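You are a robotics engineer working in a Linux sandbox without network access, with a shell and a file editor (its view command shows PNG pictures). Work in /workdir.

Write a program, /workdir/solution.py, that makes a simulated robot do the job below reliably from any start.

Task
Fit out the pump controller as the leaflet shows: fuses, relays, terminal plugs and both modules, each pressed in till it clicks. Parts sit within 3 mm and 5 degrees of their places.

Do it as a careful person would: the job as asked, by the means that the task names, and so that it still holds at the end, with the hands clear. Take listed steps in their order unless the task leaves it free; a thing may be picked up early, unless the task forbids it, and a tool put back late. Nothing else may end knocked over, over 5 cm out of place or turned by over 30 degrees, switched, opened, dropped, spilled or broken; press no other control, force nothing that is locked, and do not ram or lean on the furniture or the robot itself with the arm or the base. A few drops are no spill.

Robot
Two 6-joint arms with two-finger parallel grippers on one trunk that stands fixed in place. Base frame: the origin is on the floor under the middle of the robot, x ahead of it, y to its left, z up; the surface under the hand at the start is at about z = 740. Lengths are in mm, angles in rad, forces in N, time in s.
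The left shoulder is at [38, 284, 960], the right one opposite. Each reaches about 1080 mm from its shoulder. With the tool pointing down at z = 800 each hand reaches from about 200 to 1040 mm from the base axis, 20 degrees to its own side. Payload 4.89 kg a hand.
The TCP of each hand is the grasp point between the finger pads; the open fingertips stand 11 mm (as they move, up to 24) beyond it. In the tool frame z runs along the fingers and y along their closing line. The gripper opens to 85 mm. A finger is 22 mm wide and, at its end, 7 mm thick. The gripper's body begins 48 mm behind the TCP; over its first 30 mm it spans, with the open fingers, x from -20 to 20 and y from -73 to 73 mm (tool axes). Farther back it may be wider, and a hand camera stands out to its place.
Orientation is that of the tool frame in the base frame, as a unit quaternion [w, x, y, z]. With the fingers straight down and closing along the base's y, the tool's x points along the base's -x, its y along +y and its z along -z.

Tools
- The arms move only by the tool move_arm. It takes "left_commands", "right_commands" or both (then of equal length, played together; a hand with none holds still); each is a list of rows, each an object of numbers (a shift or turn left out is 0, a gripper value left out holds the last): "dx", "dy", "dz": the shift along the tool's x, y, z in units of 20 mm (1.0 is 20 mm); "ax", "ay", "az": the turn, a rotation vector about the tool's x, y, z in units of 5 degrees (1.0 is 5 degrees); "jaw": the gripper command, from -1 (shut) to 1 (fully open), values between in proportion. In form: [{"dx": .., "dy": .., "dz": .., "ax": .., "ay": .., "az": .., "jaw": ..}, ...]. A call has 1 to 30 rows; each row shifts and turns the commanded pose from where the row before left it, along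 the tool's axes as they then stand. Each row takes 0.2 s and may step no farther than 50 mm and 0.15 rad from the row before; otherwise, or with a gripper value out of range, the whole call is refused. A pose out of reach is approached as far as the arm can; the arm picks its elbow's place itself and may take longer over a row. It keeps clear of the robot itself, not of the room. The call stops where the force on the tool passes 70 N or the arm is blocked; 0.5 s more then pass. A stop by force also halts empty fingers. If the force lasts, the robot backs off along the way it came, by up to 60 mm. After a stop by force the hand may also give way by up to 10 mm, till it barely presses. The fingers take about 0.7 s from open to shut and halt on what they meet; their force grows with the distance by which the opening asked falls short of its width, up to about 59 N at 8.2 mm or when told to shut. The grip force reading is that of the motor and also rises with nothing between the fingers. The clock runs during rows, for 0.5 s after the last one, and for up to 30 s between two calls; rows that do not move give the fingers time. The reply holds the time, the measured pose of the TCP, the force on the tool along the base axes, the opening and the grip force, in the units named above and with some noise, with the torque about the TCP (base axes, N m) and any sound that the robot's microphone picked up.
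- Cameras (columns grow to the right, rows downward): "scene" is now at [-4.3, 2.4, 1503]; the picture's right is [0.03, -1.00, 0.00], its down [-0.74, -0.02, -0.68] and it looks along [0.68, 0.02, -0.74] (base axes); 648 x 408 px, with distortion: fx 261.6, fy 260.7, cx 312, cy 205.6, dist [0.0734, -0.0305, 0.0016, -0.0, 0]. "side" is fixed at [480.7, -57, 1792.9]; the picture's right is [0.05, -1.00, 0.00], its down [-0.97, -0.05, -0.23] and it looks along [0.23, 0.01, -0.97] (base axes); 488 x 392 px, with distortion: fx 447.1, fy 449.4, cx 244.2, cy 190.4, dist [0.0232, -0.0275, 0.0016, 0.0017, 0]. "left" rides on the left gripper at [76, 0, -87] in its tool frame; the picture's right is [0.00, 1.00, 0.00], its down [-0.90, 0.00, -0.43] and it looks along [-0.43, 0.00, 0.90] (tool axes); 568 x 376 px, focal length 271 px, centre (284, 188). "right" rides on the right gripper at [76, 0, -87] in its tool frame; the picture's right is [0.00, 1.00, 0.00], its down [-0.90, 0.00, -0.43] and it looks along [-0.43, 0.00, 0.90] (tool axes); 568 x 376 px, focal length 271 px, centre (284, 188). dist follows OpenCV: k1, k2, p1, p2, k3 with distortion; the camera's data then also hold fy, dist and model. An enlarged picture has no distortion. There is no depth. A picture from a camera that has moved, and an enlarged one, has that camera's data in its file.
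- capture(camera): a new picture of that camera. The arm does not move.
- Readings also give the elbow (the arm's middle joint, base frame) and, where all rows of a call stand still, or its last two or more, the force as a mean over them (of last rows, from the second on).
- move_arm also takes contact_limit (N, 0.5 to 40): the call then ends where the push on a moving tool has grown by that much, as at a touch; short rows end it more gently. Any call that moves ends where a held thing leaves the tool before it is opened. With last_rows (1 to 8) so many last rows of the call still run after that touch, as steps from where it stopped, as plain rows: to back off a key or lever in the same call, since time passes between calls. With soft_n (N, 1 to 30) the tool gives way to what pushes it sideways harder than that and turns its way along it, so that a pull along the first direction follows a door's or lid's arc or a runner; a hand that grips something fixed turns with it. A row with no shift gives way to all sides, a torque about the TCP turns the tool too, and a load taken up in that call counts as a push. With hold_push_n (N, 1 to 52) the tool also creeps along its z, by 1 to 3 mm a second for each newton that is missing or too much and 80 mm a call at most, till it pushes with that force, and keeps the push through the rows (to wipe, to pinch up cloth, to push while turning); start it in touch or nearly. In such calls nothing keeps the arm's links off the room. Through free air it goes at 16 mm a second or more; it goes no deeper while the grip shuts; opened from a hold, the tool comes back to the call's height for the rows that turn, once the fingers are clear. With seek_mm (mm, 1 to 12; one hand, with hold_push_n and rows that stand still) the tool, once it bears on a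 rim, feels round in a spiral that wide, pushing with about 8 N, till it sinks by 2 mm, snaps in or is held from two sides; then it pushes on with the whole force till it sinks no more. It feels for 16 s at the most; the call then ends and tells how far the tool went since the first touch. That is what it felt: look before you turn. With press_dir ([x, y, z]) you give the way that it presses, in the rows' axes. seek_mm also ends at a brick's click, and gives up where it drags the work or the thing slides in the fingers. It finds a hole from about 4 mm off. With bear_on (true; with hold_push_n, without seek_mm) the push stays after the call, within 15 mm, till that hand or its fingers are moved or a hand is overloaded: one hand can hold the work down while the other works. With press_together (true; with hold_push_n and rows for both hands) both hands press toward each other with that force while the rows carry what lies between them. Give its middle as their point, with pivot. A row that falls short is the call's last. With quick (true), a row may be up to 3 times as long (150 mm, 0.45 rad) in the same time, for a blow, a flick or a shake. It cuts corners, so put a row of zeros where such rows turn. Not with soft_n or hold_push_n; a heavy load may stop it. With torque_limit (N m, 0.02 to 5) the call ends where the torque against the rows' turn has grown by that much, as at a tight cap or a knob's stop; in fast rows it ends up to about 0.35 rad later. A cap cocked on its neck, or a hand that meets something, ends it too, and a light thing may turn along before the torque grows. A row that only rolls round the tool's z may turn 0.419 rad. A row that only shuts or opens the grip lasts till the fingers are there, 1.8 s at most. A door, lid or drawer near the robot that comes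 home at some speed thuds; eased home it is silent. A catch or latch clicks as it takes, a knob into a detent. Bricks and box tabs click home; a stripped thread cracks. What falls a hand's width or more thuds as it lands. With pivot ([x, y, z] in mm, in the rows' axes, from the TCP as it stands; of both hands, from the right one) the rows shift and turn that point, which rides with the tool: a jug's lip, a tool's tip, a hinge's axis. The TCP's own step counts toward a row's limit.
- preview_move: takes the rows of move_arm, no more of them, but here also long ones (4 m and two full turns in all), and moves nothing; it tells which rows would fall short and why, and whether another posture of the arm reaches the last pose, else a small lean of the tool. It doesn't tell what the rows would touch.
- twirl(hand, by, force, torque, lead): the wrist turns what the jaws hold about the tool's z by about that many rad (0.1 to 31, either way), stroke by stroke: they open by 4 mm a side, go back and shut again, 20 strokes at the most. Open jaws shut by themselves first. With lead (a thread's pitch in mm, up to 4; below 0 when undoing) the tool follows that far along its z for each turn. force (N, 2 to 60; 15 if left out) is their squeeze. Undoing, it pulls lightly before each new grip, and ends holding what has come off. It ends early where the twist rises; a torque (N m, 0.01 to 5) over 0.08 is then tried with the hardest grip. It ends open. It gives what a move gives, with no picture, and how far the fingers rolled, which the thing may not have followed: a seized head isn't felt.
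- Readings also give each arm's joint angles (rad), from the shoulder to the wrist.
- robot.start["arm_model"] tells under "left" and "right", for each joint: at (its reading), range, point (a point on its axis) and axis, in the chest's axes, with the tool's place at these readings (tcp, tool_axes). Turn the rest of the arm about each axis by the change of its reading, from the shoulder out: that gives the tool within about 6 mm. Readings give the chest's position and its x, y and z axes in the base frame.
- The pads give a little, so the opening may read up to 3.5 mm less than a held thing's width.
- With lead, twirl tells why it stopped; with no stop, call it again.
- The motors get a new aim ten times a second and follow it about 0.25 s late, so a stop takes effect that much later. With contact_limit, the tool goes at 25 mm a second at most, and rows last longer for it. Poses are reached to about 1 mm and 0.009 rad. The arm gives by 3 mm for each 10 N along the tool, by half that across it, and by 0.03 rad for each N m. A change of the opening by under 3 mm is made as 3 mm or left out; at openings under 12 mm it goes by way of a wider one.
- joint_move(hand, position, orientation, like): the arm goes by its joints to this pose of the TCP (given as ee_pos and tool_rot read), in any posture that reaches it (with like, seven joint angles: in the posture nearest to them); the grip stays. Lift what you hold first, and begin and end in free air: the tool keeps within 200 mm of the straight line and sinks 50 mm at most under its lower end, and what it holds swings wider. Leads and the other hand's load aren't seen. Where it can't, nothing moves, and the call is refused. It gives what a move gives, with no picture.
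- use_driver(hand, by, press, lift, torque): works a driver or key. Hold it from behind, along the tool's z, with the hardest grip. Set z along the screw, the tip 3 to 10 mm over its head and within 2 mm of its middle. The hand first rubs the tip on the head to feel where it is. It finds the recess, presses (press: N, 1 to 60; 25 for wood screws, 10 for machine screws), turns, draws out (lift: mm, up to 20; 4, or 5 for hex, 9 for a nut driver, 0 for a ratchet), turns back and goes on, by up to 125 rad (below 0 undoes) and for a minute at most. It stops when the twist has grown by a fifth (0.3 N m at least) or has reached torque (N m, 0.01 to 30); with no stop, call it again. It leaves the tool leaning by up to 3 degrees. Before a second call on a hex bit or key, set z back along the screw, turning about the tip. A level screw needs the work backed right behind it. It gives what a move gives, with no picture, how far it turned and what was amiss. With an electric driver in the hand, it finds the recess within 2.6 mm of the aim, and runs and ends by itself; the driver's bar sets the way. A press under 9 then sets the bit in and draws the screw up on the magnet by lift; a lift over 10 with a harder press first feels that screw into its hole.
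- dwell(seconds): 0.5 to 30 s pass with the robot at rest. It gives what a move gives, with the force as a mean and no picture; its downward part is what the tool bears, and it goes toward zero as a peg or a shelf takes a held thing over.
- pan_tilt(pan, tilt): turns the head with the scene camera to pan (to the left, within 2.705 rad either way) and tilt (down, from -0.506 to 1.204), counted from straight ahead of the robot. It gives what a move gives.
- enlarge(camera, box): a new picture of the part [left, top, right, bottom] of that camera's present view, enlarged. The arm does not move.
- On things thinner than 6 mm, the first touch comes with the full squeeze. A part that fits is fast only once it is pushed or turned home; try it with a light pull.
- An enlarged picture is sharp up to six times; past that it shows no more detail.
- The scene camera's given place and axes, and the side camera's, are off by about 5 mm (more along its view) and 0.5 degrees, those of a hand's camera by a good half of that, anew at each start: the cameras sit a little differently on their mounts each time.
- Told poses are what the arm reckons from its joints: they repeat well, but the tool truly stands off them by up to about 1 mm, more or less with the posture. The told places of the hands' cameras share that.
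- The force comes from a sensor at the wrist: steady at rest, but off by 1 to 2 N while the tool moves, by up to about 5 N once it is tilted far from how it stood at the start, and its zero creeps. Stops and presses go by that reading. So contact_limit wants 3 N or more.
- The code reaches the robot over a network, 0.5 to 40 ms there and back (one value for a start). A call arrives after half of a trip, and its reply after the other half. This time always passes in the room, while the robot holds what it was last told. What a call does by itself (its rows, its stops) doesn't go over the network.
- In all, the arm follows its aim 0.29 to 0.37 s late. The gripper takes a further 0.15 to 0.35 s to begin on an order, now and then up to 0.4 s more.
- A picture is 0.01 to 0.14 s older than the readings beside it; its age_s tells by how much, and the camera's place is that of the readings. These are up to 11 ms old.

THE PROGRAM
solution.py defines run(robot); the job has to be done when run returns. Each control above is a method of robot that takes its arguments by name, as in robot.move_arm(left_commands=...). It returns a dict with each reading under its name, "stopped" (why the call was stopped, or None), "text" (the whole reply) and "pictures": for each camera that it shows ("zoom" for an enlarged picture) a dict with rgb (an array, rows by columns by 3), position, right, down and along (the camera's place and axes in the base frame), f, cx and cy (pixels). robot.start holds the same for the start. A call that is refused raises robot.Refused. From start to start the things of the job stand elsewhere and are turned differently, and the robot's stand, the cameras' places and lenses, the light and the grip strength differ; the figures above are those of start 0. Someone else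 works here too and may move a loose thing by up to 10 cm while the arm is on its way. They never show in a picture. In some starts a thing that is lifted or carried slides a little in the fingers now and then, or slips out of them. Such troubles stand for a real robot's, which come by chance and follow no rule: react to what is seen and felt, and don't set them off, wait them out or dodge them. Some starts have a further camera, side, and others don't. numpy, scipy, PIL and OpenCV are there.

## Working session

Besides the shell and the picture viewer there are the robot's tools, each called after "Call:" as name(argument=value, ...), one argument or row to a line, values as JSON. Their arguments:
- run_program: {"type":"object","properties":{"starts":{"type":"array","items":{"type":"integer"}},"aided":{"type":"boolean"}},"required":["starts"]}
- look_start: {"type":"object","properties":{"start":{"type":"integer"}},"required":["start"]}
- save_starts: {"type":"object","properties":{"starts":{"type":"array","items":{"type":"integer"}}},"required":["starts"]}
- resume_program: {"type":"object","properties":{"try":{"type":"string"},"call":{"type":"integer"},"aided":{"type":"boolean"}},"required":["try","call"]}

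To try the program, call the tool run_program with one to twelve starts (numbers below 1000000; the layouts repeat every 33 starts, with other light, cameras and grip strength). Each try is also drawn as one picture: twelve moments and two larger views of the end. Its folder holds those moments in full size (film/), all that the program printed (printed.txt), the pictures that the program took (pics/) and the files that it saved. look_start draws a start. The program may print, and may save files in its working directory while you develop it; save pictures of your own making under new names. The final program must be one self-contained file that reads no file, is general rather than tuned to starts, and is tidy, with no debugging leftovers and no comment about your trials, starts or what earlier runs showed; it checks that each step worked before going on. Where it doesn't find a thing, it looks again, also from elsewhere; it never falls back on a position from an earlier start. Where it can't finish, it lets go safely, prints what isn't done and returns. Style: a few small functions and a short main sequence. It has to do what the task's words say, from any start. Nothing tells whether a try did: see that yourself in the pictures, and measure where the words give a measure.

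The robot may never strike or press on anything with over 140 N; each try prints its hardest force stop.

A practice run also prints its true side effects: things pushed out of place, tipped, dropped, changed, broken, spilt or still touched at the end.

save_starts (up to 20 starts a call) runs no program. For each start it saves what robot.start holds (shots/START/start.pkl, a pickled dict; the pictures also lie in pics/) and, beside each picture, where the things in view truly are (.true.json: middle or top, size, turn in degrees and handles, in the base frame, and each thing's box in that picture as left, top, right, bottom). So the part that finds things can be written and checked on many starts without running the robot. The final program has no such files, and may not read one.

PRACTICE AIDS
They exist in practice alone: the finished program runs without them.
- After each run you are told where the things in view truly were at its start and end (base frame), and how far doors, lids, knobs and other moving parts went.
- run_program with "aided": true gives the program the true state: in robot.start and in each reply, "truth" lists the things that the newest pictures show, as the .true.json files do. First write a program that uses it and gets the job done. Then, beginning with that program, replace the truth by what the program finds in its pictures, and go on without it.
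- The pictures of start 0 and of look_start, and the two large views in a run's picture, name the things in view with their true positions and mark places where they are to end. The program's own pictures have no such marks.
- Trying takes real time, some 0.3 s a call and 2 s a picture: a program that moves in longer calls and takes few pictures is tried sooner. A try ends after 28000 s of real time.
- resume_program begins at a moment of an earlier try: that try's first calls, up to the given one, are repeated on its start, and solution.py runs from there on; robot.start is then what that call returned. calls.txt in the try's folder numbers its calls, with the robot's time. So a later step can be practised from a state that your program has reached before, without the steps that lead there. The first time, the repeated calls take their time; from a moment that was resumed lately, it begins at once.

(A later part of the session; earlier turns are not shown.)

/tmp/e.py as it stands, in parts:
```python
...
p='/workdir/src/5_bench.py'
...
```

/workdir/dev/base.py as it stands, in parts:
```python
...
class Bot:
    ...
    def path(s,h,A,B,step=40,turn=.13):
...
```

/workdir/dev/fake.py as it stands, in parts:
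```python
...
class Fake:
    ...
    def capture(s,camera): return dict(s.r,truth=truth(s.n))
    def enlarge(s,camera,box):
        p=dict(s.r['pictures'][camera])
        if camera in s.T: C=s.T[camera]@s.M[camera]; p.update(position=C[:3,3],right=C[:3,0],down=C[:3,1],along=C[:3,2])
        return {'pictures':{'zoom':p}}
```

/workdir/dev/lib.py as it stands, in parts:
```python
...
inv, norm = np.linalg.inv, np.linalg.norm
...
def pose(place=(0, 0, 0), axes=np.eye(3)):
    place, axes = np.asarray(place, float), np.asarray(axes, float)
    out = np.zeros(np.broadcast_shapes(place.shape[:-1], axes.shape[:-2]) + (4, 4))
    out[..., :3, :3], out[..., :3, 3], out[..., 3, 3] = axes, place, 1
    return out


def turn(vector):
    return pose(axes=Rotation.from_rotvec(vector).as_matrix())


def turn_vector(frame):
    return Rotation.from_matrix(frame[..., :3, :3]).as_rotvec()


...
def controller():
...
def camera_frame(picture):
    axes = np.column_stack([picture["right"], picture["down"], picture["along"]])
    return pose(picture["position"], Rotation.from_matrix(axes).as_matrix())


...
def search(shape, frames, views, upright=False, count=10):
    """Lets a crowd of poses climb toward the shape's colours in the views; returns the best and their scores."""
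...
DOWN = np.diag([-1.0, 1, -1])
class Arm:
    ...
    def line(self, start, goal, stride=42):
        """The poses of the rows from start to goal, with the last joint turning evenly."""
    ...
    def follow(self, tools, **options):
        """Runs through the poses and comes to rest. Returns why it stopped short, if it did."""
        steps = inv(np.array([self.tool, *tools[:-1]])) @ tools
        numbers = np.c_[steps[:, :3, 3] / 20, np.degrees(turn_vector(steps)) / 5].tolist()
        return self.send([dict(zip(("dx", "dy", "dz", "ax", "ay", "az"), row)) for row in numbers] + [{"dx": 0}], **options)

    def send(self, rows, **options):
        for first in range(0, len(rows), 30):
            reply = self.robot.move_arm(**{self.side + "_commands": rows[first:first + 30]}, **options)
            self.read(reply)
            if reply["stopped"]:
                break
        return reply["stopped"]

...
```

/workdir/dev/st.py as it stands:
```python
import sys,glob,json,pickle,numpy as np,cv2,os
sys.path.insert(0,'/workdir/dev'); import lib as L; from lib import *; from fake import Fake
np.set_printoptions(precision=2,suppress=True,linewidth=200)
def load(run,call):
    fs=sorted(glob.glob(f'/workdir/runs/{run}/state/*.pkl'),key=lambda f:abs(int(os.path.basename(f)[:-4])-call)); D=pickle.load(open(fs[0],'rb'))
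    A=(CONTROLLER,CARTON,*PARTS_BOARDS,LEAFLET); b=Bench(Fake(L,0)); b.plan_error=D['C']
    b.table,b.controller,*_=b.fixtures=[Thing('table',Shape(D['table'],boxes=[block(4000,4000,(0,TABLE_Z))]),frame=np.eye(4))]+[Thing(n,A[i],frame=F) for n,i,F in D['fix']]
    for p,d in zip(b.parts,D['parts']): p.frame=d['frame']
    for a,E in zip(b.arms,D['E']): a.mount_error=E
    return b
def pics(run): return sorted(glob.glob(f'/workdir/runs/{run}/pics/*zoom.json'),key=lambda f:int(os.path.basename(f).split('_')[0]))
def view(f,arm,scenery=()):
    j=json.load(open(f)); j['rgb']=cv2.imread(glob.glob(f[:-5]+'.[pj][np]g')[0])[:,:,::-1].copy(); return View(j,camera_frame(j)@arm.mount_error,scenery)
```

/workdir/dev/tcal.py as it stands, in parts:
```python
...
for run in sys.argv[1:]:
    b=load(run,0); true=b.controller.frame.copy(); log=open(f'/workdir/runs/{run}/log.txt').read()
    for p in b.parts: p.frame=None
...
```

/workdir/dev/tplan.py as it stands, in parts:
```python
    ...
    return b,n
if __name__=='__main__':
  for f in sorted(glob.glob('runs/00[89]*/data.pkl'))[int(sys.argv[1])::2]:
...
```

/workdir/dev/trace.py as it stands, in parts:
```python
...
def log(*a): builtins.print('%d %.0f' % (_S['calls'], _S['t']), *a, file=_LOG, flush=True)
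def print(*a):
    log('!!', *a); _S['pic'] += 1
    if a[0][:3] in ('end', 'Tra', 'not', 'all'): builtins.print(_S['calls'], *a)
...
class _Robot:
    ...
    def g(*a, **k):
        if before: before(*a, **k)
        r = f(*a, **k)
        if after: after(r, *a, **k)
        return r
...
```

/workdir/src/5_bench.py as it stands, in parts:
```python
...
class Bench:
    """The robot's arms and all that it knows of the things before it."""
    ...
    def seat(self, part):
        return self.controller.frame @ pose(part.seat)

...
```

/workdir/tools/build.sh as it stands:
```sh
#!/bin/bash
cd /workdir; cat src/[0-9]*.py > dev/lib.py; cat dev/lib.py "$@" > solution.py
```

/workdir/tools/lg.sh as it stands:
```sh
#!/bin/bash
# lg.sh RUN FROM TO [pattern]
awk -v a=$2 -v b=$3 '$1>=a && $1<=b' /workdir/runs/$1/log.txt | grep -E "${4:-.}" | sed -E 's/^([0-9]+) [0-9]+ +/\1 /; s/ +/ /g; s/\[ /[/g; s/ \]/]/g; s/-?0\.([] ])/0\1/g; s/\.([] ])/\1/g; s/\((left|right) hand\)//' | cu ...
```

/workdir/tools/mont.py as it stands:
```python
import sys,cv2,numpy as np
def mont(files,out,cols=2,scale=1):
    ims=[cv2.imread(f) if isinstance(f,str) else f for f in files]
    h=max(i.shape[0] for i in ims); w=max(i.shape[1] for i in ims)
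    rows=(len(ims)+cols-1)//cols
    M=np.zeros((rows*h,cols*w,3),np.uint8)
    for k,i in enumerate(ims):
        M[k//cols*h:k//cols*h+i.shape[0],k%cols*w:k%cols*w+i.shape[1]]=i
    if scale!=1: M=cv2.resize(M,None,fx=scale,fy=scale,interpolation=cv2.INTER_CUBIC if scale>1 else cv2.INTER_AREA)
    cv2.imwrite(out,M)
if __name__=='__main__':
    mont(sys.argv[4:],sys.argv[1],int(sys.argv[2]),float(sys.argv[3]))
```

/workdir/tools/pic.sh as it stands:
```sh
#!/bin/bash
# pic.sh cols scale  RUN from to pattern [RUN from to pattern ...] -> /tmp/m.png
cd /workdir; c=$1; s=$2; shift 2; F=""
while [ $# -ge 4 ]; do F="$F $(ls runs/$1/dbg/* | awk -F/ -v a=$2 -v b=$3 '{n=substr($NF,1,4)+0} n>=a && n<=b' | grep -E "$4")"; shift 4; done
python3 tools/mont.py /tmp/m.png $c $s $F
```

```bash
cd /workdir && for r in runs/01[0138]_*; do n=$(grep -c PLAN $r/log.txt); echo "$r plans=$n $(grep -E 'left the tool|slipped' $r/log.txt | grep '!!' | awk '{printf "%s:%s ", $1,$4}')"; done; python3 tools/ins.py '018_start[2348]*' | grep -v fuse | cut -c1-200
```

```text
runs/010_start0 plans=21 146:fuse: 255:fuse: 287:fuse: 316:fuse: 341:fuse: 367:fuse: 385:fuse: 449:fuse: 475:fuse: 506:fuse: 
runs/010_start5 plans=27 
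runs/011_start21 plans=6 
runs/011_start3 plans=4 
runs/011_start5 plans=5 
runs/011_start8 plans=4 
runs/013_start1 plans=20 
runs/013_start2 plans=22 
runs/013_start21 plans=21 995:network 
runs/013_start3 plans=29 393:relay: 
runs/013_start5 plans=21 
runs/013_start8 plans=4 
runs/018_start0 plans=23 
runs/018_start22 plans=25 491:relay: 708:blue 
runs/018_start30 plans=17 
runs/018_start4 plans=16 
runs/018_start6 plans=3 
runs/018_start7 plans=57 1723:green 1862:green 2046:green 
runs/018_start8 plans=27 917:blue 
22:298 relay l w28 45>-45 STAGE MV B2 [0.2 0.3] 0.8/2..0.8/2 I.76[421.7 18.4 90.4]
22:324 relay l w28 0>0 MV MV B40* [-0.3 0.5] 7.4/4..0.8/22 I.83[0.1 1 0.7]
22:366 relay l w44 45>-45 STAGE MV B2 [0.8 -0.1] 0.6/5..0.6/5 I.80[399.9 12.6 119.9]
22:391 relay l w22 -45>45 MV MV B40* [-0 0.1] 6.7/3..-0.8/24 I.76[0.4 1.1 0.3]
22:435 relay l w28 0>0 STAGE MV B2 [0.1 0.1] 0.8/3..0.8/3 I.81[353.7 15.5 119.9]
22:457 relay l w28 45>-45 STAGE B2 [0.1 0.3] 0.7/4..0.7/4 I.76[360.3 18.5 90]
22:482 relay l w22 0>0 ! stopped in row 7 (lef
22:502 relay l w22 0>0 MV MV B40* [0.6 0.6] 8.0/3..0.2/34 I.78[0.1 0.5 0.4]
22:547 green l w26 -15>-15 STAGE B2 [-0.3 -0.4] 1.1/6..1.1/6 I.65[343.8 12.7 119.8]
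22:572 green l w16 -44>45 B40* [0.4 0.3] 7.7/3..0.2/13 I.71[0.4 0.5 0.5]
22:608 orang r w30 45>-45 STAGE MV B2 [-0.2 0.7] 0.8/3..0.8/3 I.74[303.5 14.8 89.4]
22:631 orang l w16 -1>0 MV MV B40* [0.6 -0.1] 9.1/3..1.4/20 I.73[0.6 0.6 0.5]
22:670 blue r w38 -30>60 STAGE MV B2 [0.3 -0.1] -0.0/2..-0.0/2 I.63[261 14.9 89.7]
22:695 blue l w16 0>0 ! stopped in row 14 (le
22:719 blue l w38 -29>60 STAGE MV B2 [-0 0.3] 0.6/2..0.6/2 I.70[260.6 15 90.3]
22:741 blue r w16 0>0 MV MV B40* [0.1 -0.5] 8.8/3..1.3/20 I.71[0.9 0.4 0.6]
22:783 netwo r w46 0>0 STAGE MV B2 [0.2 0.3] 0.4/4..0.4/4 I.82[332 16.5 120]
22:809 netwo l w46 -45>45 STAGE MV B2 [-0 0.1] 1.1/5..1.1/5 I.83[335.8 10.2 180]
22:835 netwo l w18 -45>45 STAGE MV B2 [0.2 -0.2] -0.5/3..-0.5/3 I.79[322.7 2.4 119.8]
22:861 netwo r w18 -45>45 MV B40* [0.2 0.3] 7.8/3..0.7/30 I.81[0.1 0.3 0.9]
22:908 displ l w56 -35>45 STAGE MV B2 [-0 0.4] 3.5/3..3.5/3 I.67[221.5 6.4 119.8]
22:931 displ l w56 -45>45 MV MV B40* [0.5 -0.5] 8.7/3..0.0/19 I.85[0.4 1.4 0.5]
30:329 relay l w28 -30>60 MV MV B40* [-0.2 0.6] 7.2/3..-0.1/27 I.75[0.5 1.2 0.1]
30:371 relay l w28 -30>60 MV B40* [-0.3 0.3] 7.4/3..-0.8/29 I.77[0.3 1.1 0.8]
30:416 relay l w28 0>0 STAGE MV B2 [-0.1 -0.6] 0.6/3..0.6/3 I.78[288.2 15.2 103.3]
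30:438 relay l w28 -45>45 B40* [-0.6 -0.2] 7.1/2..-0.6/33 I.76[0.1 1.1 0.2]
30:483 green r w23 45>-45 STAGE B2 [-0.6 0.1] 0.8/3..0.8/3 I.70[311.1 15.1 57.4]
30:513 green l w16 1>0 B40* [0.6 0.2] 8.3/2..0.5/22 I.69[0.9 0.5 0.3]
30:554 orang r w30 0>0 STAGE MV B2 [-0.1 -0.3] 1.4/2..1.4/2 I.72[335 14.9 91]
30:579 orang l w30 45>-45 STAGE MV B2 [-0.4 -0.5] 1.0/3..1.0/3 I.76[329.6 15.2 12.7]
30:606 orang l w16 -1>0 MV MV B40* [0.1 0.6] 7.8/4..0.3/12 I.73[1.4 1.2 0.7]
30:647 blue r w26 45>-45 STAGE MV B2 [0.3 -0.3] 0.9/3..0.9/3 I.62[362.7 5.2 103.6]
30:673 blue l w16 -45>45 B40 [0.5 -0] 6.5/4..-0.2/41 I.66[0.4 4.5 9.8] B56*  5.4/4..4.1/56 I.66[1.2 1.2 0.8]
30:758 netwo r w46 4>0 STAGE MV B2 [-0.4 0.3] 0.8/3..0.8/3 I.85[339.1 16.7 103.5]
30:780 netwo l w46 -45>45 MV MV B40* [0.5 -0.2] 7.1/4..-0.1/25 I.83[0.6 0.5 2]
30:820 displ r w56 -31>60 MV MV B40* [-0.3 -0.4] 9.6/2..1.1/17 I.83[1 1.8 1.1]
4:312 relay r w28 -45>45 MV MV B40 [0.3 0.6] 7.1/3..3.3/40 I.68[0.7 4.8 0.7] B56*  2.8/4..-0.7/37 I.71[0.4 1 1.1]
4:390 relay l w28 0>0 STAGE B2 [-0.3 -0] 1.1/3..1.1/3 I.80[412.6 15.1 177.3]
4:414 relay r w28 -45>45 MV MV B40* [-0.4 0.4] 6.5/3..-0.0/23 I.68[0.7 1.7 0.5]
4:456 relay l w28 0>0 STAGE MV B2 [0.3 -0.6] 0.7/3..0.7/3 I.80[376.1 15.4 176.9]
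4:484 relay r w28 -45>45 MV MV B40* [-0.2 -0.2] 6.4/3..-1.3/27 I.70[0.5 0.8 0.6]
4:530 green r w23 -30>60 STAGE B2 [-0.3 0.4] -0.5/5..-0.5/5 I.76[382.4 15.3 131.7]
4:557 green l w16 1>0 MV B40* [-0.6 0.3] 7.8/3..0.7/14 I.76[1.2 0.9 1]
4:598 orang l w30 -33>15 MV MV B40* [0 -0.1] 8.2/3..0.7/17 I.70[0.9 1.6 0.7]
4:637 blue l w38 -45>45 MV MV B40* [-0.3 0.3] 6.9/4..0.0/12 I.71[0.8 1.6 0.7]
4:673 netwo r w46 0>0 STAGE MV B2 [-0.1 -0.2] -0.6/3..-0.6/3 I.89[341 16.2 177.3]
4:701 netwo r w46 -45>45 MV MV B40* [-0.5 -0.6] 7.0/3..-0.7/34 I.72[0.5 0.1 0.6]
4:746 displ r w56 13>15 MV MV B40* [-0.9 0.5] 8.9/2..-0.0/20 I.80[0.8 1.4 0.4]
8:352 relay l w28 0>0 STAGE B2 [0.2 -0.2] 0.7/3..0.7/3 I.81[399.1 15.2 154.1]
8:378 relay r w28 -44>45 MV MV B40* [0.3 0.9] 8.2/3..0.9/34 I.74[0.2 1.2 0.1]
8:425 relay l w28 0>0 STAGE MV B2 [0.2 0.3] 1.1/3..1.1/3 I.79[366.6 15 153.9]
8:452 relay r w28 -45>45 MV MV B40* [0.4 0.8] 7.1/4..-0.1/29 I.76[0.3 1.3 0.3]
8:498 relay r w28 -45>45 MV MV B40* [0.1 -0.4] 6.8/3..-0.3/37 I.76[0.2 1 1.4]
8:543 green r w26 0>0 STAGE B2 [-0 0] 0.7/2..0.7/2 I.70[316.5 15.1 174.3]
8:566 green l w23 45>-45 STAGE MV B2 [0.1 0.4] 1.2/3..1.2/3 I.72[314 15.3 171.5]
8:589 green l w16 -1>0 MV MV B40* [0.5 0.4] 7.8/3..-0.6/17 I.72[1.5 1.3 0.3]
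8:627 orang r w30 45>-45 STAGE MV B2 [0.3 -0.5] 1.5/4..1.5/4 I.75[267.9 15.2 143.4]
8:655 orang l w16 1>0 B40 [-0.3 0.4] 8.3/2..0.5/41 I.69[2.1 5.7 15.2]
8:704 orang l w16 15>0 ! it did not come up wi
8:725 orang l w16 15>0 ! it did not come up wi
8:746 orang l w16 16>0 ! it did not come up wi
8:771 orang r w16 -2>15 ! it did not come up wi
8:793 orang r w16 -17>0 ! it did not come up wi
8:843 orang r w16 -16>0 ! it did not come up wi
8:865 orang r w30 0>0 MV B40* [0.4 -0.1] 11.2/4..2.4/26 I.73[1.4 2.4 2.1]
8:907 blue r w26 -45>45 STAGE ! stopped in row 23 (ri
8:929 blue r w38 -30>60 STAGE MV B2 [0.2 -0.3] -1.1/5..-1.1/5 ! the arm did not get t
8:964 blue l w16 0>0 MV B40* [0.7 -0.1] 8.2/3..0.6/21 I.71[1 1.5 0.7]
8:1004 netwo r w46 -47>60 MV MV B40* [0.3 0.1] 5.9/3..-1.4/26 I.77[0.9 0.5 0.5]
8:1046 displ r w38 10>15 MV MV B40* [0.6 0.1] 9.3/4..0.4/26 I.84[0.8 1.7 0.4]
```

```bash
cd /workdir && grep -h "FIT" runs/018_start{4,8,22,30}/log.txt | sed -E 's/^[0-9]+ [0-9]+ FIT //' | sort | sed -E 's/ +/ /g' | awk '{printf "%s | ", $0} NR%3==0 {print ""}'; echo; tools/lg.sh 018_start8 945 960 . 250; tools/pic.sh 3 1 018_start22 636 670 'grip|seat|insp'
```

```text
blue plug True [ 0. -1. 1.5 -0.6 0.4 0. ] | blue plug True [ 0.1 -0.8 0.4 -0.6 -0.1 0.1] | blue plug True [ 0.5 -0.7 1.6 0.5 -0.3 0.4] | 
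blue plug True [-0. -1.2 1.2 -0.7 -0.1 -0.2] | display module True [ 0.2 0.8 1.7 -0.1 -0.2 0.2] | display module True [ 1. -0.1 1.8 1. -0.1 -0.2] | 
display module True [-0.1 -0.3 1.4 0.5 -0. 0.1] | display module True [-0.7 0.5 1.4 0.1 -0.3 0.3] | fuse True [ 0.2 -0.1 0.6 0. 0.8 -0.1] | 
fuse True [ 0.2 -0.2 -0.1 -0. -0.1 0.3] | fuse True [ 0.6 -0. 0.4 -3.9 0.2 -0. ] | fuse True [ 0.7 0. 0.5 -4.6 0.1 0.1] | 
fuse True [-0.2 0.1 0.9 -4.4 0.1 -0. ] | fuse True [-0.3 -0.2 0. 16.9 -0.1 0.3] | fuse True [-0.3 -0.3 0.1 -0. -0.2 0.2] | 
fuse True [-0.4 0.3 0.7 -0. 0. -0. ] | fuse True [-0.5 -0. 0.6 3. 0.3 -0. ] | fuse True [-0.5 -0.2 0.6 39.8 0.2 -0.4] | 
fuse True [-0.6 0. 1. 0. -0. -0. ] | fuse True [-0.7 -0.2 0.6 -0. 0.1 -0. ] | green plug True [ 0.1 -0.4 0.5 -0.4 0.1 0.3] | 
green plug True [ 0.2 -1.2 0.9 -0.9 -0.3 0.2] | green plug True [ 0.2 -1.4 1.3 -0.3 0. -0.1] | green plug True [-0.2 -0.8 0.5 -0.3 0.1 -0.2] | 
network module True [ 0.5 -0.3 0.5 1.9 -0.5 -0. ] | network module True [-0. 0.1 0.3 0.5 0.7 -0. ] | network module True [-0. 0.5 0.1 -0. 0.6 0. ] | 
network module True [-0.3 0.8 0.5 -0.1 0.5 -0.1] | orange plug True [ 0.1 -0.6 0.6 -0.5 -0.1 0.1] | orange plug True [ 0.3 -1.3 1.2 -0.7 0.2 -0.1] | 
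orange plug True [ 0.8 -1.2 2.4 2. 0.7 -0.3] | orange plug True [-0.1 -0.9 1.6 0.7 -0.2 -0.1] | relay True [ 0.1 0. 1.1 -0.2 0. -0.1] | 
relay True [ 0.3 0.2 1.1 -0.3 0.7 -0.1] | relay True [ 0.3 0.4 1.2 -0. -0.1 -0. ] | relay True [ 0.4 0.1 1. 0.5 0.9 -0.3] | 
relay True [-0. 0.1 1. 0.5 -0.5 -0. ] | relay True [-0. -0.2 1.2 0.1 -0. 0.1] | relay True [-0.1 -0.1 0.5 0.3 0.1 0. ] | 
relay True [-0.2 0.1 1. 1.4 -0.1 0. ] | relay True [-0.2 0.3 1.3 -0.3 -0. 0.1] | relay True [-0.3 -0.3 1.1 -0.1 -0.2 0.1] | 
relay True [-0.4 0.3 0.8 0.6 0.1 0. ] | relay True [-0.4 0.5 1.7 -0.5 -0. 0. ] | 
950 bear 2 - lat [0.2 -0.3] -1.1/5 end [0.3 -0.4] Flat [-0.1 0] [-0.1 0.8] cop
951 mv r {} [521.4 214.7 767.2] F [0.6 -1.3 0] op 46.8 
954 !! blue plug: the arm did not get there
956 seat 0.81 [0.4 -0.2 0.1 0 -0.1 0] 
956 FIND blue plug
960 find_part 1 0.67 [537.2 199.9 753.7] up [0 -0.1 1]
```

View /tmp/m.png

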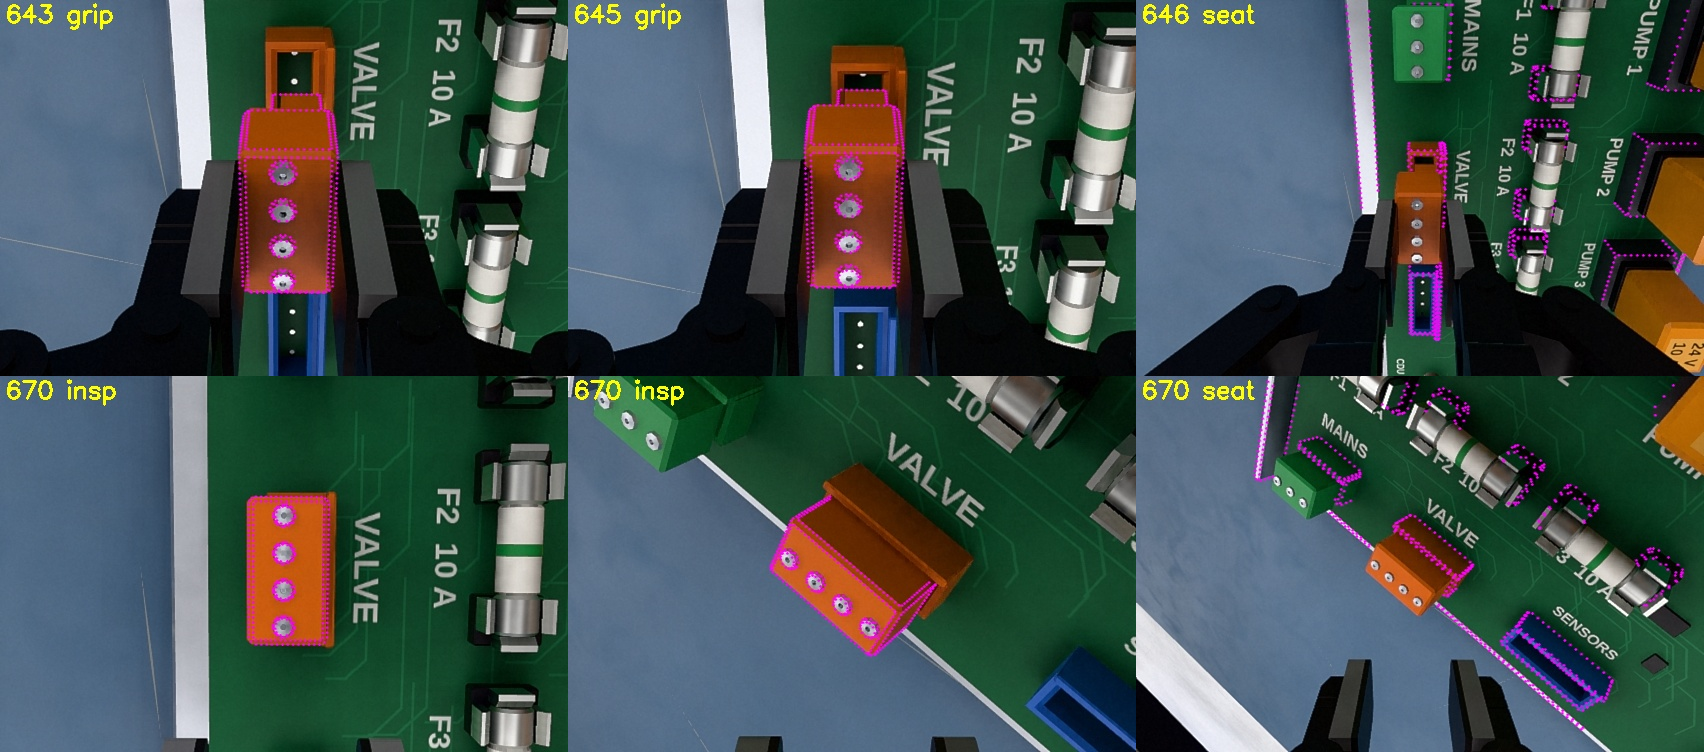

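```bash
cd /workdir && for r in 018_start4 018_start8 018_start22 018_start30; do awk '/PLAN/{p=$4" "$5" "$6" w"$8} /bear 40/{if (p~/plug/) print p, $0}' runs/$r/log.txt | sed -E 's/ +/ /g' | cut -c1-260; done
```

```text
green plug left w16 591 919 bear 40 CLICK lat [-0.6 0.3] 7.8/3 7.3/4 7.4/6 7.3/9 7.3/11 7.2/13 7.2/16 7.1/19 7.1/21 7.1/24 0.7/14 0.7/3 end [0.5 0.4] Flat [-1.6 2. ] [-1.2 0.1] cop [-0.9 0.5] [-5.2 -2.7]
orange plug left w30 630 968 bear 40 CLICK lat [ 0. -0.1] 8.2/3 7.7/5 7.0/7 6.7/9 6.6/12 6.5/13 5.5/14 5.5/16 5.5/20 3.4/17 0.7/17 0.7/4 end [-0.6 0.1] Flat [ 1.3 -0.5] [ 1.7 -0.8] cop [-0.1 -4.1] [-5.6 1.6]
blue plug left w38 666 1016 bear 40 CLICK lat [-0.3 0.3] 6.9/4 6.4/6 5.9/9 5.8/12 4.5/12 4.4/16 2.5/14 0.0/12 -0.0/3 end [-0.2 0.4] Flat [-1.4 1.4] [-1. 2.6] cop [3.5 0.3] [ 2.7 -1.8]
green plug left w16 620 982 bear 40 CLICK lat [0.5 0.4] 7.8/3 7.8/6 7.8/8 7.8/11 7.3/12 7.1/14 7.1/18 7.0/20 7.0/23 6.1/23 6.0/25 -0.6/17 -0.5/3 end [2.2 0.1] Flat [-1. 1.3] [ 0.8 -0.6] cop [-18.3 -8.7] [-12.4 -4.1]
orange plug left w16 697 1107 bear 40 - lat [-0.3 0.4] 8.3/2 8.3/5 8.3/8 8.2/11 8.2/13 8.2/17 8.1/19 7.8/22 7.5/23 6.8/25 6.1/27 5.2/28 4.5/29 3.3/30 2.6/31 1.6/32 0.7/34 0.7/34 0.6/37 0.5/41 0.3/4 end [4.3 0.2] Flat [ 2.7 -1.8] [-0.9 0.9] cop [-13.1 5. ] [-17
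orange plug right w30 900 1421 bear 40 CLICK lat [ 0.4 -0.1] 11.2/4 10.8/6 10.7/10 10.6/12 10.6/13 10.5/17 10.5/19 10.5/22 10.4/24 10.5/28 9.5/28 9.5/31 9.3/33 8.7/36 2.4/26 2.4/6 end [ 1.7 -0.4] Flat [-0.2 -0.9] [0. 0.2] cop [-5.7 -2.5] [-2.3 -2.7]
blue plug left w16 997 1593 bear 40 CLICK lat [ 0.7 -0.1] 8.2/3 7.9/4 7.8/9 7.8/11 7.7/15 7.2/16 7.1/19 6.8/22 6.6/25 6.5/26 6.4/28 0.6/21 0.5/5 end [1.8 0.1] Flat [ 0.4 -0.1] [0.4 0. ] cop [-19. 1.7] [-12.3 2.1]
green plug left w16 601 970 bear 40 CLICK lat [0.4 0.3] 7.7/3 7.4/4 7.2/10 7.1/12 7.0/14 6.6/18 6.2/20 2.6/15 0.2/13 0.1/6 end [1.5 0.4] Flat [-0.2 -0.2] [-1.7 -1. ] cop [-12.5 -0.1] [-10.2 0.6]
orange plug left w16 663 1072 bear 40 CLICK lat [ 0.6 -0.1] 9.1/3 8.3/5 8.3/9 8.3/11 8.2/13 8.1/16 8.1/19 7.9/23 7.8/25 7.7/28 7.6/30 1.4/20 1.4/4 end [-0.6 -0.1] Flat [2.8 1.2] [3. 0.1] cop [ 6.6 -1.2] [11.8 0.3]
blue plug right w16 775 1267 bear 40 CLICK lat [ 0.1 -0.5] 8.8/3 8.7/5 8.7/9 8.7/11 8.3/14 8.2/16 8.1/18 7.8/19 7.8/23 7.6/23 7.5/25 1.3/20 1.3/3 end [ 1.5 -0.9] Flat [-0.5 -0.2] [-0.7 -1.1] cop [-11.1 -6.5] [-14.1 1.2]
green plug left w16 546 871 bear 40 CLICK lat [0.6 0.2] 8.3/2 8.0/3 7.6/5 6.9/7 6.8/9 6.6/12 6.6/16 6.6/18 6.6/22 6.5/24 6.5/28 6.5/30 0.5/22 0.4/3 end [ 0.1 -0.7] Flat [ 0.2 -1.5] [1. 0.4] cop [3.1 1.1] [5.7 1. ]
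orange plug left w16 639 1022 bear 40 CLICK lat [0.1 0.6] 7.8/4 7.8/6 7.8/10 5.3/6 5.2/10 4.2/11 4.2/14 4.1/15 0.3/12 0.2/4 end [ 0.4 -1.5] Flat [ 0.1 -0.2] [-0.3 0. ] cop [4.5 3.6] [2.9 3.3]
blue plug left w16 715 1146 bear 40 - lat [ 0.5 -0. ] 6.5/4 6.4/6 6.4/8 6.3/11 6.4/13 6.3/14 6.2/17 5.4/19 4.9/21 4.5/22 4.2/24 2.5/24 2.3/26 1.0/27 0.9/28 0.2/31 0.0/34 0.0/37 -0.1/38 -0.2/41 -0.2/6 end [-4. -0.1] Flat [ 0.5 -0.4] [2.4 0.6] cop [13.1 2.6] [8.
```

```bash
cd /workdir && cat > dev/tbias.py <<'EOF'
from st import *
import re
def picmap(run):
    calls=[l.split() for l in open(f'/workdir/runs/{run}/calls.txt')]; E=[int(c[0]) for c in calls if c[-1]=='enlarge']; return dict(zip(E,pics(run)))
def nums(s): return np.array([float(x) for x in re.findall(r'-?\d+\.?\d*',s)])
if __name__=='__main__':
  out=[]
  for run in sorted(os.path.basename(p) for a in sys.argv[1:] for p in glob.glob('/workdir/runs/'+a)):
    M=picmap(run); b=load(run,0); R=b.controller.frame[:3,:3]
    for l in open(f'/workdir/runs/{run}/log.txt'):
        w=l.split()
        if 'PLAN' in l: m=re.search(r'PLAN (\w+).* (left|right) w (\d+) .*> (-?\d+)',l); plan=m.groups(); grips=[]
        elif w[2]=='seat': seat=(int(w[0]),nums(l[l.index('['):]))
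        elif w[2]=='grip': grips.append(nums(l[l.index('grip'):]))
        elif 'bear 40' in l:
            j=json.load(open(M[seat[0]])); ty=np.array(j['right'])@R; tx=np.cross(ty,-Z)
            e=nums(l[l.index('end'):])[:2]; t=re.findall(r'(-?[\d.]+)/',l); g=grips[-1]
            out.append('%-8s w%s %3s %s %-12s end %5.1f %5.1f z %4s..%4s %s seat %4.1f %4.1f %4.1f grip kept %s free %s'%(plan[0],plan[2],plan[3],plan[1][0],run[4:]+':'+w[0],e@tx[:2],e@ty[:2],t[0],t[-1],'*' if 'CLICK' in l else '-',seat[1][:3]@tx,seat[1][:3]@ty,seat[1][2],(grips[0][1:4]+g[1:4]).round(1),(g[5:8]-g[1:4]).round(1))+' %.1f'%g[9])
  print('\n'.join(sorted(out,key=lambda s:(abs(int(s.split()[2]))>20,s))))
EOF
cd dev; python3 tbias.py '018_start[2348]*'
```

```text
blue     w16   0 l start8:997   end  -1.8   0.1 z  8.2.. 0.5 * seat  0.1 -0.3 -0.2 grip kept [ 1.8 -1.1  1.2] free [ 1.   0.1 -1.2] 0.6
blue     w16   0 r start22:775  end   1.5   0.9 z  8.8.. 1.3 * seat -0.4 -0.7 -0.0 grip kept [-0.4 -0.2 -0.2] free [0.1 0.  0. ] 0.3
display  w38  15 r start8:1082  end  -1.7   0.7 z  9.3.. 0.5 * seat  0.0  0.0  0.0 grip kept [ 1.7 -0.7  1.4] free [ 0.3  0.  -0.5] 0.0
display  w56  15 r start4:780   end  -0.9   0.5 z  8.9.. 0.1 * seat  0.6 -0.3 -0.7 grip kept [ 1.5 -0.2  1.1] free [ 0.4  0.  -0.5] 0.2
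green    w16   0 l start30:546  end  -0.1  -0.7 z  8.3.. 0.4 * seat  0.0  0.2 -0.5 grip kept [-0.1 -0.1  0. ] free [ 0.3  0.  -0.4] 0.2
green    w16   0 l start4:591   end  -0.5   0.4 z  7.8.. 0.7 * seat  0.0 -1.1 -0.4 grip kept [ 0.4 -1.1  0.3] free [ 0.6  0.1 -0.9] 0.1
green    w16   0 l start8:620   end  -2.2   0.1 z  7.8..-0.5 * seat  0.2 -0.2 -0.2 grip kept [ 1.8 -0.7  1.2] free [ 1.3  0.2 -1.7] 0.5
orange   w16   0 l start22:663  end   0.6  -0.1 z  9.1.. 1.4 * seat  0.1  0.1 -0.5 grip kept [ 1.  -0.5  0.7] free [-0.1  0.   0.3] 0.9
orange   w16   0 l start30:639  end  -0.4  -1.5 z  7.8.. 0.2 * seat  0.4 -0.0 -0.1 grip kept [ 0.  -0.1  0. ] free [ 0.8  0.1 -1. ] 0.1
orange   w16   0 l start8:697   end  -4.3   0.2 z  8.3.. 0.3 - seat  0.2  0.3  0.1 grip kept [ 1.8 -1.2  1.2] free [ 1.5  0.1 -2. ] 0.4
orange   w30   0 r start8:900   end  -0.4   1.7 z 11.2.. 2.4 * seat -0.2  0.1  0.3 grip kept [ 1.6 -2.1  1.1] free [-1.6  0.1  2.3] 0.4
orange   w30  15 l start4:630   end  -0.1   0.6 z  8.2.. 0.7 * seat -0.4 -0.2  0.1 grip kept [1.1 0.  0.8] free [-0.6  0.   0.2] -1.8
relay    w22   0 l start22:540  end  -0.6   0.4 z  8.0.. 0.2 * seat  0.5  0.1 -0.2 grip kept [ 0.7 -1.2  0.5] free [ 0.3  0.  -0.3] 0.2
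relay    w28   0 l start22:359  end  -0.6   0.1 z  7.4.. 0.8 * seat  0.1  0.8  0.1 grip kept [0.5 0.2 0.3] free [-0.2  0.   0.3] 0.4
blue     w16  45 l start30:715  end  -4.0   0.1 z  6.5..-0.2 - seat  0.3  0.2 -0.5 grip kept [2.7 0.5 1.8] free [ 0.4  0.  -0.3] 0.1
blue     w38  45 l start4:666   end  -0.4   0.2 z  6.9..-0.0 * seat -0.2 -0.5  0.2 grip kept [1.8 0.6 1.4] free [-0.5  0.  -0.2] -2.9
display  w56  45 l start22:964  end  -0.2   0.6 z  8.7..-0.1 * seat  0.5 -0.3 -0.4 grip kept [ 0.6 -1.3  0.4] free [ 0.5  0.  -0.6] 1.2
display  w56  60 r start30:854  end  -0.6  -0.7 z  9.6.. 1.0 * seat  0.3  0.8  0.3 grip kept [0.4 1.9 0.2] free [ 0.8 -0.1 -1.1] 1.1
green    w16  45 l start22:601  end  -1.5   0.4 z  7.7.. 0.1 * seat  0.1  0.5 -1.3 grip kept [ 1.9 -0.2  1.4] free [-0.6  0.   2.4] 4.5
network  w18  45 r start22:900  end  -1.1   0.3 z  7.8.. 0.6 * seat  0.1  0.8 -0.3 grip kept [ 0.8 -0.1  0.6] free [0.3 0.  0.5] 1.8
network  w46  45 l start30:813  end   0.2  -0.5 z  7.1..-0.1 * seat  0.6  1.3  0.2 grip kept [ 1.7 -0.2  1.2] free [ 0.2  0.  -0.3] 0.2
network  w46  45 r start4:739   end  -0.7  -0.4 z  7.0..-0.6 * seat  0.1 -0.7 -0.2 grip kept [1.8 0.  1.3] free [ 0.4  0.  -0.6] -0.1
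network  w46  60 r start8:1039  end  -1.0  -0.4 z  5.9..-1.5 * seat -0.3 -0.2  0.4 grip kept [2.  1.5 1.5] free [ 0.2 -0.1 -1.5] -1.3
relay    w22  45 l start22:428  end   0.0   0.0 z  6.7..-0.9 * seat  0.2 -0.3 -0.2 grip kept [1.1 0.  0.7] free [ 1.6  0.  -2.8] 4.0
relay    w28  45 l start30:476  end  -0.5   0.2 z  7.1..-0.8 * seat -0.1 -0.1  0.9 grip kept [ 2.1 -0.6  1.5] free [ 0.4  0.  -0.7] 0.1
relay    w28  45 r start4:350   end  -0.8  -0.1 z  7.1.. 3.2 - seat -0.2 -0.2 -0.8 grip kept [1.8 0.  1.3] free [1.9 0.  2. ] 7.6
relay    w28  45 r start4:449   end  -1.1  -0.1 z  6.5..-0.1 * seat -0.5 -0.2 -0.4 grip kept [ 2.  -0.2  1.4] free [ 1.   0.  -1.2] 0.4
relay    w28  45 r start4:523   end  -0.3  -0.2 z  6.4..-1.3 * seat  0.3 -0.1  0.1 grip kept [2.  0.  1.5] free [ 1.3  0.1 -1.6] -0.0
relay    w28  45 r start8:418   end  -1.1  -0.6 z  8.2.. 0.5 * seat -0.5 -0.4 -0.1 grip kept [1.3 1.4 0.8] free [-0.2  0.   0.2] -0.4
relay    w28  45 r start8:491   end  -0.9  -0.7 z  7.1..-0.2 * seat  0.2 -0.1 -0.0 grip kept [1.6 2.  1.2] free [ 0.6  0.  -0.8] -0.2
relay    w28  45 r start8:536   end   0.0  -0.7 z  6.8..-0.2 * seat  0.3  0.1  0.5 grip kept [1.8 1.7 1.3] free [ 0.6  0.  -0.8] 0.3
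relay    w28  60 l start30:364  end  -0.6   0.2 z  7.2..-0.3 * seat  0.3  1.2  0.2 grip kept [ 2.  -0.8  1.5] free [ 0.1  0.  -0.3] -0.3
relay    w28  60 l start30:409  end  -1.2  -0.1 z  7.4..-0.9 * seat  0.0  0.0  0.3 grip kept [ 2.  -0.2  1.4] free [ 0.4 -0.1 -0.6] -0.3
```

```bash
cd /workdir && cat > dev/tbias2.py <<'EOF'
from tbias import *
out=[]
for run in sorted(os.path.basename(p) for a in sys.argv[1:] for p in glob.glob('/workdir/runs/'+a)):
    gl=None
    for l in open(f'/workdir/runs/{run}/log.txt'):
        w=l.split()
        if 'PLAN' in l: plan=re.search(r'PLAN (\w+).* (left|right) w (\d+) .*\] (-?\d+) > (-?\d+)',l).groups(); gl=None
        elif w[2]=='glance': gl=nums(l[l.index('glance'):])
        elif w[2]=='grip' and gl is not None:
            g=nums(l[l.index('grip'):]); out.append((run[9:],plan[1][0],int(plan[3]),int(plan[4]),plan[0][:5],plan[2],w[0],'gl %4.1f %4.1f %4.1f'%tuple(gl[1:4]),'grip %4.1f %4.1f %4.1f'%tuple(g[1:4]),'free %4.1f %4.1f rot %4.1f'%(g[5],g[7],g[9]))); gl=None
for o in sorted(out): print('%2s %s %3d %3d %5s w%s %4s %s | %s | %s'%o)
EOF
cd dev; python3 tbias2.py '018_start[48]' 018_start30
```

```text
30 l -45  45  blue w16  686 gl -0.5 -0.0 -0.2 | grip  1.2  0.1  0.8 | free  1.3  0.8 rot -0.1
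30 l -45  45 netwo w46  792 gl -0.1  0.4 -0.0 | grip  0.7 -0.3  0.5 | free -0.6  0.8 rot -2.4
30 l -45  45 relay w28  452 gl  0.2  0.4  0.1 | grip  1.1 -0.3  0.8 | free  1.3  0.6 rot -0.1
30 l -30  60 relay w28  344 gl  0.3  0.1  0.2 | grip  0.8 -0.6  0.6 | free  0.5  0.9 rot -0.3
30 l -30  60 relay w28  387 gl  0.4 -0.0  0.2 | grip  0.9 -0.4  0.6 | free  0.7  0.8 rot -0.3
30 l  -1   0 orang w16  621 gl  0.4  0.0  0.2 | grip  0.3 -0.3  0.2 | free  0.9 -0.7 rot  0.2
30 l   0   0  fuse w10  188 gl  0.1  0.1  0.1 | grip -0.0  0.1 -0.0 | free -0.8  1.0 rot -1.5
30 l   0   0  fuse w10  239 gl  0.0 -0.0  0.0 | grip -0.1 -0.2 -0.1 | free -0.9  0.9 rot -1.3
30 l   0   0  fuse w38  288 gl  0.1  0.2  0.0 | grip  0.1  0.6  0.1 | free -0.3  0.8 rot  0.3
30 l   0   0 relay w28  426 gl  0.2  0.2  0.1 | grip -0.1  0.2 -0.1 | free -0.1 -0.0 rot  0.4
30 l   1   0 green w16  525 gl  0.4  0.1  0.2 | grip -0.3 -0.0 -0.2 | free -0.3 -0.2 rot  0.3
30 l  45 -45 orang w30  594 gl  0.2 -0.2  0.1 | grip -0.6  0.5 -0.4 | free -1.5  0.8 rot -0.6
30 r -31  60 displ w56  834 gl  1.0  0.0  0.5 | grip -0.1  0.6 -0.1 | free  0.4 -0.6 rot  1.1
30 r   0   0 orang w30  567 gl  0.0 -0.4  0.0 | grip -0.6  0.4 -0.4 | free -2.5  2.1 rot -2.0
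30 r   4   0 netwo w46  767 gl  0.1  0.0  0.1 | grip -0.2 -0.1 -0.1 | free -0.4  0.3 rot -0.0
30 r  45 -45  blue w26  660 gl  0.0 -0.2  0.0 | grip  0.2 -0.2  0.1 | free -0.9  1.5 rot -0.1
30 r  45 -45 green w23  500 gl -0.0 -0.1 -0.0 | grip -0.7  0.0 -0.5 | free -2.7  4.3 rot 11.2
 4 l -45  45  blue w38  648 gl -0.3 -0.1 -0.1 | grip  1.0  0.9  0.8 | free  0.3  0.8 rot -3.3
 4 l -33  15 orang w30  610 gl  0.1 -0.2  0.1 | grip  0.7  0.2  0.5 | free  0.7  0.7 rot  0.7
 4 l   0   0  fuse w10  151 gl  0.2  0.3  0.1 | grip  0.3 -0.3  0.2 | free -0.0  0.7 rot -0.8
 4 l   0   0  fuse w10  203 gl  0.1  0.3  0.1 | grip  0.2 -0.2  0.1 | free -0.5  0.9 rot -1.6
 4 l   0   0  fuse w10  269 gl  0.3 -0.0  0.1 | grip  0.7 -0.1  0.5 | free -0.2  1.6 rot -1.3
 4 l   0   0 relay w28  402 gl  0.2  0.3  0.1 | grip  0.0  0.1  0.0 | free  0.0 -0.0 rot  0.2
 4 l   0   0 relay w28  472 gl  0.0  0.0  0.0 | grip  0.8  0.2  0.5 | free  1.0  0.1 rot  0.3
 4 l   1   0 green w16  571 gl  0.3  0.5  0.2 | grip  0.3 -0.1  0.2 | free  1.4 -1.3 rot  0.3
 4 r -45  45 netwo w46  715 gl  0.6 -0.4  0.3 | grip  1.0  0.0  0.7 | free  1.0 -0.2 rot -1.4
 4 r -45  45 relay w28  324 gl  0.9 -0.8  0.5 | grip  1.1  0.2  0.8 | free  3.2  2.6 rot  7.5
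 4 r -45  45 relay w28  428 gl  0.9 -0.1  0.5 | grip  0.8  0.1  0.6 | free  1.7 -0.6 rot -0.2
 4 r -45  45 relay w28  500 gl  0.5 -0.3  0.2 | grip  1.1  0.3  0.8 | free  2.3 -0.7 rot -0.0
 4 r -30  60 green w23  543 gl  0.4 -0.4  0.2 | grip  0.6 -0.6  0.4 | free  0.9 -0.0 rot  0.4
 4 r   0   0 netwo w46  687 gl  0.1  0.0  0.0 | grip  0.9  0.2  0.7 | free  1.4 -0.1 rot -0.3
 4 r  13  15 displ w56  759 gl  0.6 -0.7  0.3 | grip  0.7  0.2  0.5 | free  0.7  0.5 rot  0.0
 8 l  -1   0 green w16  599 gl  0.3 -0.2  0.1 | grip  0.8 -0.0  0.6 | free  1.7 -0.6 rot  0.5
 8 l  -1  15  fuse w10  186 gl  0.2 -0.1  0.1 | grip -0.7  0.8 -0.4 | free -1.3  0.5 rot -0.6
 8 l   0   0  blue w16  976 gl  0.3 -0.0  0.2 | grip  0.9 -0.3  0.6 | free  2.8 -1.6 rot  1.5
 8 l   0   0  fuse w10  149 gl -0.0 -0.3 -0.0 | grip  0.1 -0.4  0.0 | free -1.0  1.4 rot -1.9
 8 l   0   0  fuse w10  207 gl  0.1 -0.2  0.1 | grip  0.8 -0.3  0.6 | free -0.3  2.1 rot -1.9
 8 l   0   0  fuse w10  260 gl  0.3  0.2  0.2 | grip  0.3 -0.2  0.2 | free -1.1  2.0 rot -1.8
 8 l   0   0  fuse w38  313 gl  0.1  0.2  0.1 | grip -0.3 -0.5 -0.2 | free -1.4  1.3 rot -11.2
 8 l   0   0 relay w28  366 gl  0.3 -0.1  0.2 | grip  0.4 -0.7  0.3 | free  0.6  0.1 rot  0.0
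 8 l   0   0 relay w28  440 gl -0.1 -0.1 -0.0 | grip  0.0  0.5  0.0 | free -0.1  0.3 rot  0.0
 8 l   1   0 orang w16  668 gl  0.4  0.1  0.2 | grip  1.1 -0.2  0.7 | free  2.5 -1.2 rot  0.4
 8 l  45 -45 green w23  577 gl  0.3 -0.4  0.1 | grip -0.9  0.1 -0.6 | free -2.3  2.8 rot  6.5
 8 r -47  60 netwo w46 1018 gl -0.2  0.1 -0.1 | grip  0.7  1.2  0.5 | free  1.4 -0.2 rot  0.6
 8 r -45  45 relay w28  468 gl  0.3  0.2  0.2 | grip  0.8  1.3  0.6 | free  1.4 -0.2 rot -0.1
 8 r -45  45 relay w28  511 gl  0.3 -0.2  0.2 | grip  0.7  1.0  0.5 | free  1.1  0.0 rot  0.1
 8 r -44  45 relay w28  393 gl  0.4 -0.1  0.2 | grip  0.5  0.7  0.3 | free  0.1  0.7 rot -0.4
 8 r -30  60  blue w38  943 gl -0.2 -0.2 -0.1 | grip  1.4 -0.4  1.0 | free  1.9  0.3 rot  0.2
 8 r   0   0 green w26  553 gl -0.0 -0.2 -0.0 | grip -0.0 -0.3 -0.0 | free  0.2 -0.3 rot -0.1
 8 r   0   0 orang w30  878 gl  0.6 -0.0  0.3 | grip  1.1 -0.7  0.8 | free -0.8  3.4 rot  0.0
 8 r  10  15 displ w38 1059 gl  0.5  0.4  0.3 | grip  0.3 -0.2  0.3 | free  0.3  0.2 rot -0.5
 8 r  45 -45 orang w30  642 gl -0.1  0.2 -0.1 | grip -0.7  0.6 -0.5 | free -1.1  0.0 rot -1.1
```

```bash
cd /workdir && tools/lg.sh 018_start30 438 480 . 250; tools/lg.sh 018_start8 655 700 . 250; tools/lg.sh 018_start30 673 716 . 250
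```

```text
438 inspect 0.78 [0.5 0.4 0.2 0.1 0.2 0] off [288.2 15.2 103.3]
438 PLAN relay left w 28 [553.9 225.5 751.9] -45 > 45 seat cpu 91
439 mv l {} [569 183.6 817.8] F [-0.3 -0.4 0.7] op 36.4 
442 glance 0.80 [0.2 0.4 0.1] 0.81 [0.1 0.4 0.3 0 -0.2 -0.1] MOVED
448 mv l {} [569.5 208.8 770] F [-0.2 -0.2 1.7] op 28.1 
452 grip 0.80 [1.1 -0.3 0.8] 0.81 [1.3 -0.3 0.6 0 -0.1 0] 
454 grip 0.78 [1 -0.3 0.7] 0.79 [1.4 -0.3 0 0 0.1 0] 
455 seat 0.72 [0.1 0.1 0.9 0.3 -0.1 0] 
475 mv l {} [699.7 10.6 803.9] F [0 0.2 31.3] op 28.1 heard: snap
476 bear 40 CLICK lat [-0.6 -0.2] 7.1/2 6.6/4 6.1/7 5.7/9 5.4/12 5.2/14 5.2/18 5.0/20 4.2/22 3.8/24 3.9/26 3.7/28 3.3/32 3.1/34 2.9/36 -0.6/33 -0.8/5 end [-0.2 0.5] Flat [0.1 -0.7] [-0.2 -3] cop [0 -0.1] [0.3 1.1]
477 mv l {} [699.8 9.8 804] F [0.3 1.2 -1.1] op 36.4 
655 inspect 0.75 [1.7 -1.2 -0.6 0.8 0.9 0.1] off [267.9 15.2 143.4]
655 PLAN orange plug left w 16 [536.8 198.8 753.8] 1 > 0 seat cpu 111
656 mv l {} [589 147.1 870.4] F [-1.4 0.8 -0.5] op 25.2 
658 glance 0.71 [0.4 0.1 0.2] 0.74 [0.9 -0.1 -0.8 1.1 0 -0.1] 
663 mv l {} [536.6 198.5 781.5] F [-0.2 -0.5 0] op 16.4 
668 grip 0.63 [1.1 -0.2 0.7] 0.67 [2.5 -0.1 -1.2 0 0.4 0] 
670 grip 0.62 [0.7 -1 0.5] 0.69 [2.2 -0.9 -1.5 0 0.4 0] 
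671 seat 0.78 [-0.2 0.3 0.1 -0.1 0.1 0] 
697 bear 40 - lat [-0.3 0.4] 8.3/2 8.3/5 8.3/8 8.2/11 8.2/13 8.2/17 8.1/19 7.8/22 7.5/23 6.8/25 6.1/27 5.2/28 4.5/29 3.3/30 2.6/31 1.6/32 0.7/34 0.7/34 0.6/37 0.5/41 0.3/4 end [4.3 0.2] Flat [2.7 -1.8] [-0.9 0.9] cop [-13.1 5] [-17.8 8]
698 mv l {} [747.8 39.5 798] F [-0.3 -0.4 -0.4] op 25.2 
673 inspect 0.62 [2.2 -0.8 -0.5 0.2 0.6 0] off [362.7 5.2 103.6]
673 PLAN blue plug left w 16 [556 224.1 759.4] -45 > 45 seat cpu 122
674 mv l {} [608.7 171.1 871.3] F [-0.6 -0.6 0.2] op 23.9 
676 glance 0.66 [-0.5 0 -0.2] 0.67 [-0.5 0.1 -0.2 -0.7 -0.1 -0.2] MOVED
682 mv l {} [573.8 241.9 780.7] F [-0.5 1.1 -0.7] op 16.4 
686 grip 0.65 [1.2 0.1 0.8] 0.65 [1.3 0.1 0.8 0 -0.1 0] 
688 grip 0.62 [1.5 0.4 1] 0.65 [1.9 0.4 0.7 0 0.1 0] 
689 seat 0.80 [0.3 -0.2 -0.5 0.3 -0.2 0.1] 
715 bear 40 - lat [0.5 0] 6.5/4 6.4/6 6.4/8 6.3/11 6.4/13 6.3/14 6.2/17 5.4/19 4.9/21 4.5/22 4.2/24 2.5/24 2.3/26 1.0/27 0.9/28 0.2/31 0.0/34 0.0/37 -0.1/38 -0.2/41 -0.2/6 end [-4 -0.1] Flat [0.5 -0.4] [2.4 0.6] cop [13.1 2.6] [8.9 4]
716 mv l {} [667.3 -109.3 794.7] F [0.5 0.2 -1.9] op 25.2 
```

```bash
cd /workdir && cat > /tmp/x.py <<'EOF'
def run(robot):
    np.set_printoptions(precision=2, suppress=True, linewidth=220)
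    b=Bench(robot); arm=b.arms[0]
    six=lambda T:np.r_[T[:3,3],np.degrees(turn_vector(T))]
    print(six(arm.mount))
    last={}
    rd=arm.read
    def read(r): last['r']=r; rd(r)
    arm.read=read
    for v in [(0,0,0),(0,0.8,0),(0,-0.8,0),(0.8,0,0),(-0.8,0,0),(0,0,1.5),(0,0,0)]:
        goal=pose((650,100,900))@turn(np.array(v,float))@pose(axes=DOWN)
        arm.follow(arm.line(arm.tool,goal)); A=arm.tool
        r=robot.enlarge(camera='left',box=[100,100,200,170]); p=r['pictures']['zoom']; B=camera_frame(p)@inv(arm.mount)
        arm.send([{'dx':0}]*3); C=arm.tool
        r2=robot.capture(camera='left'); D=camera_frame(r2['pictures']['left'])@inv(arm.mount)
        print(v,six(inv(A)@B),six(inv(A)@C),six(inv(C)@D))
    print({k:v for k,v in r.items() if k!='pictures'},{k:v for k,v in p.items() if k!='rgb'})
    print(last['r']['left_ee_pos'],last['r']['left_tool_rot'])
EOF
tools/build.sh /tmp/x.py
```

```text
(no output)
```

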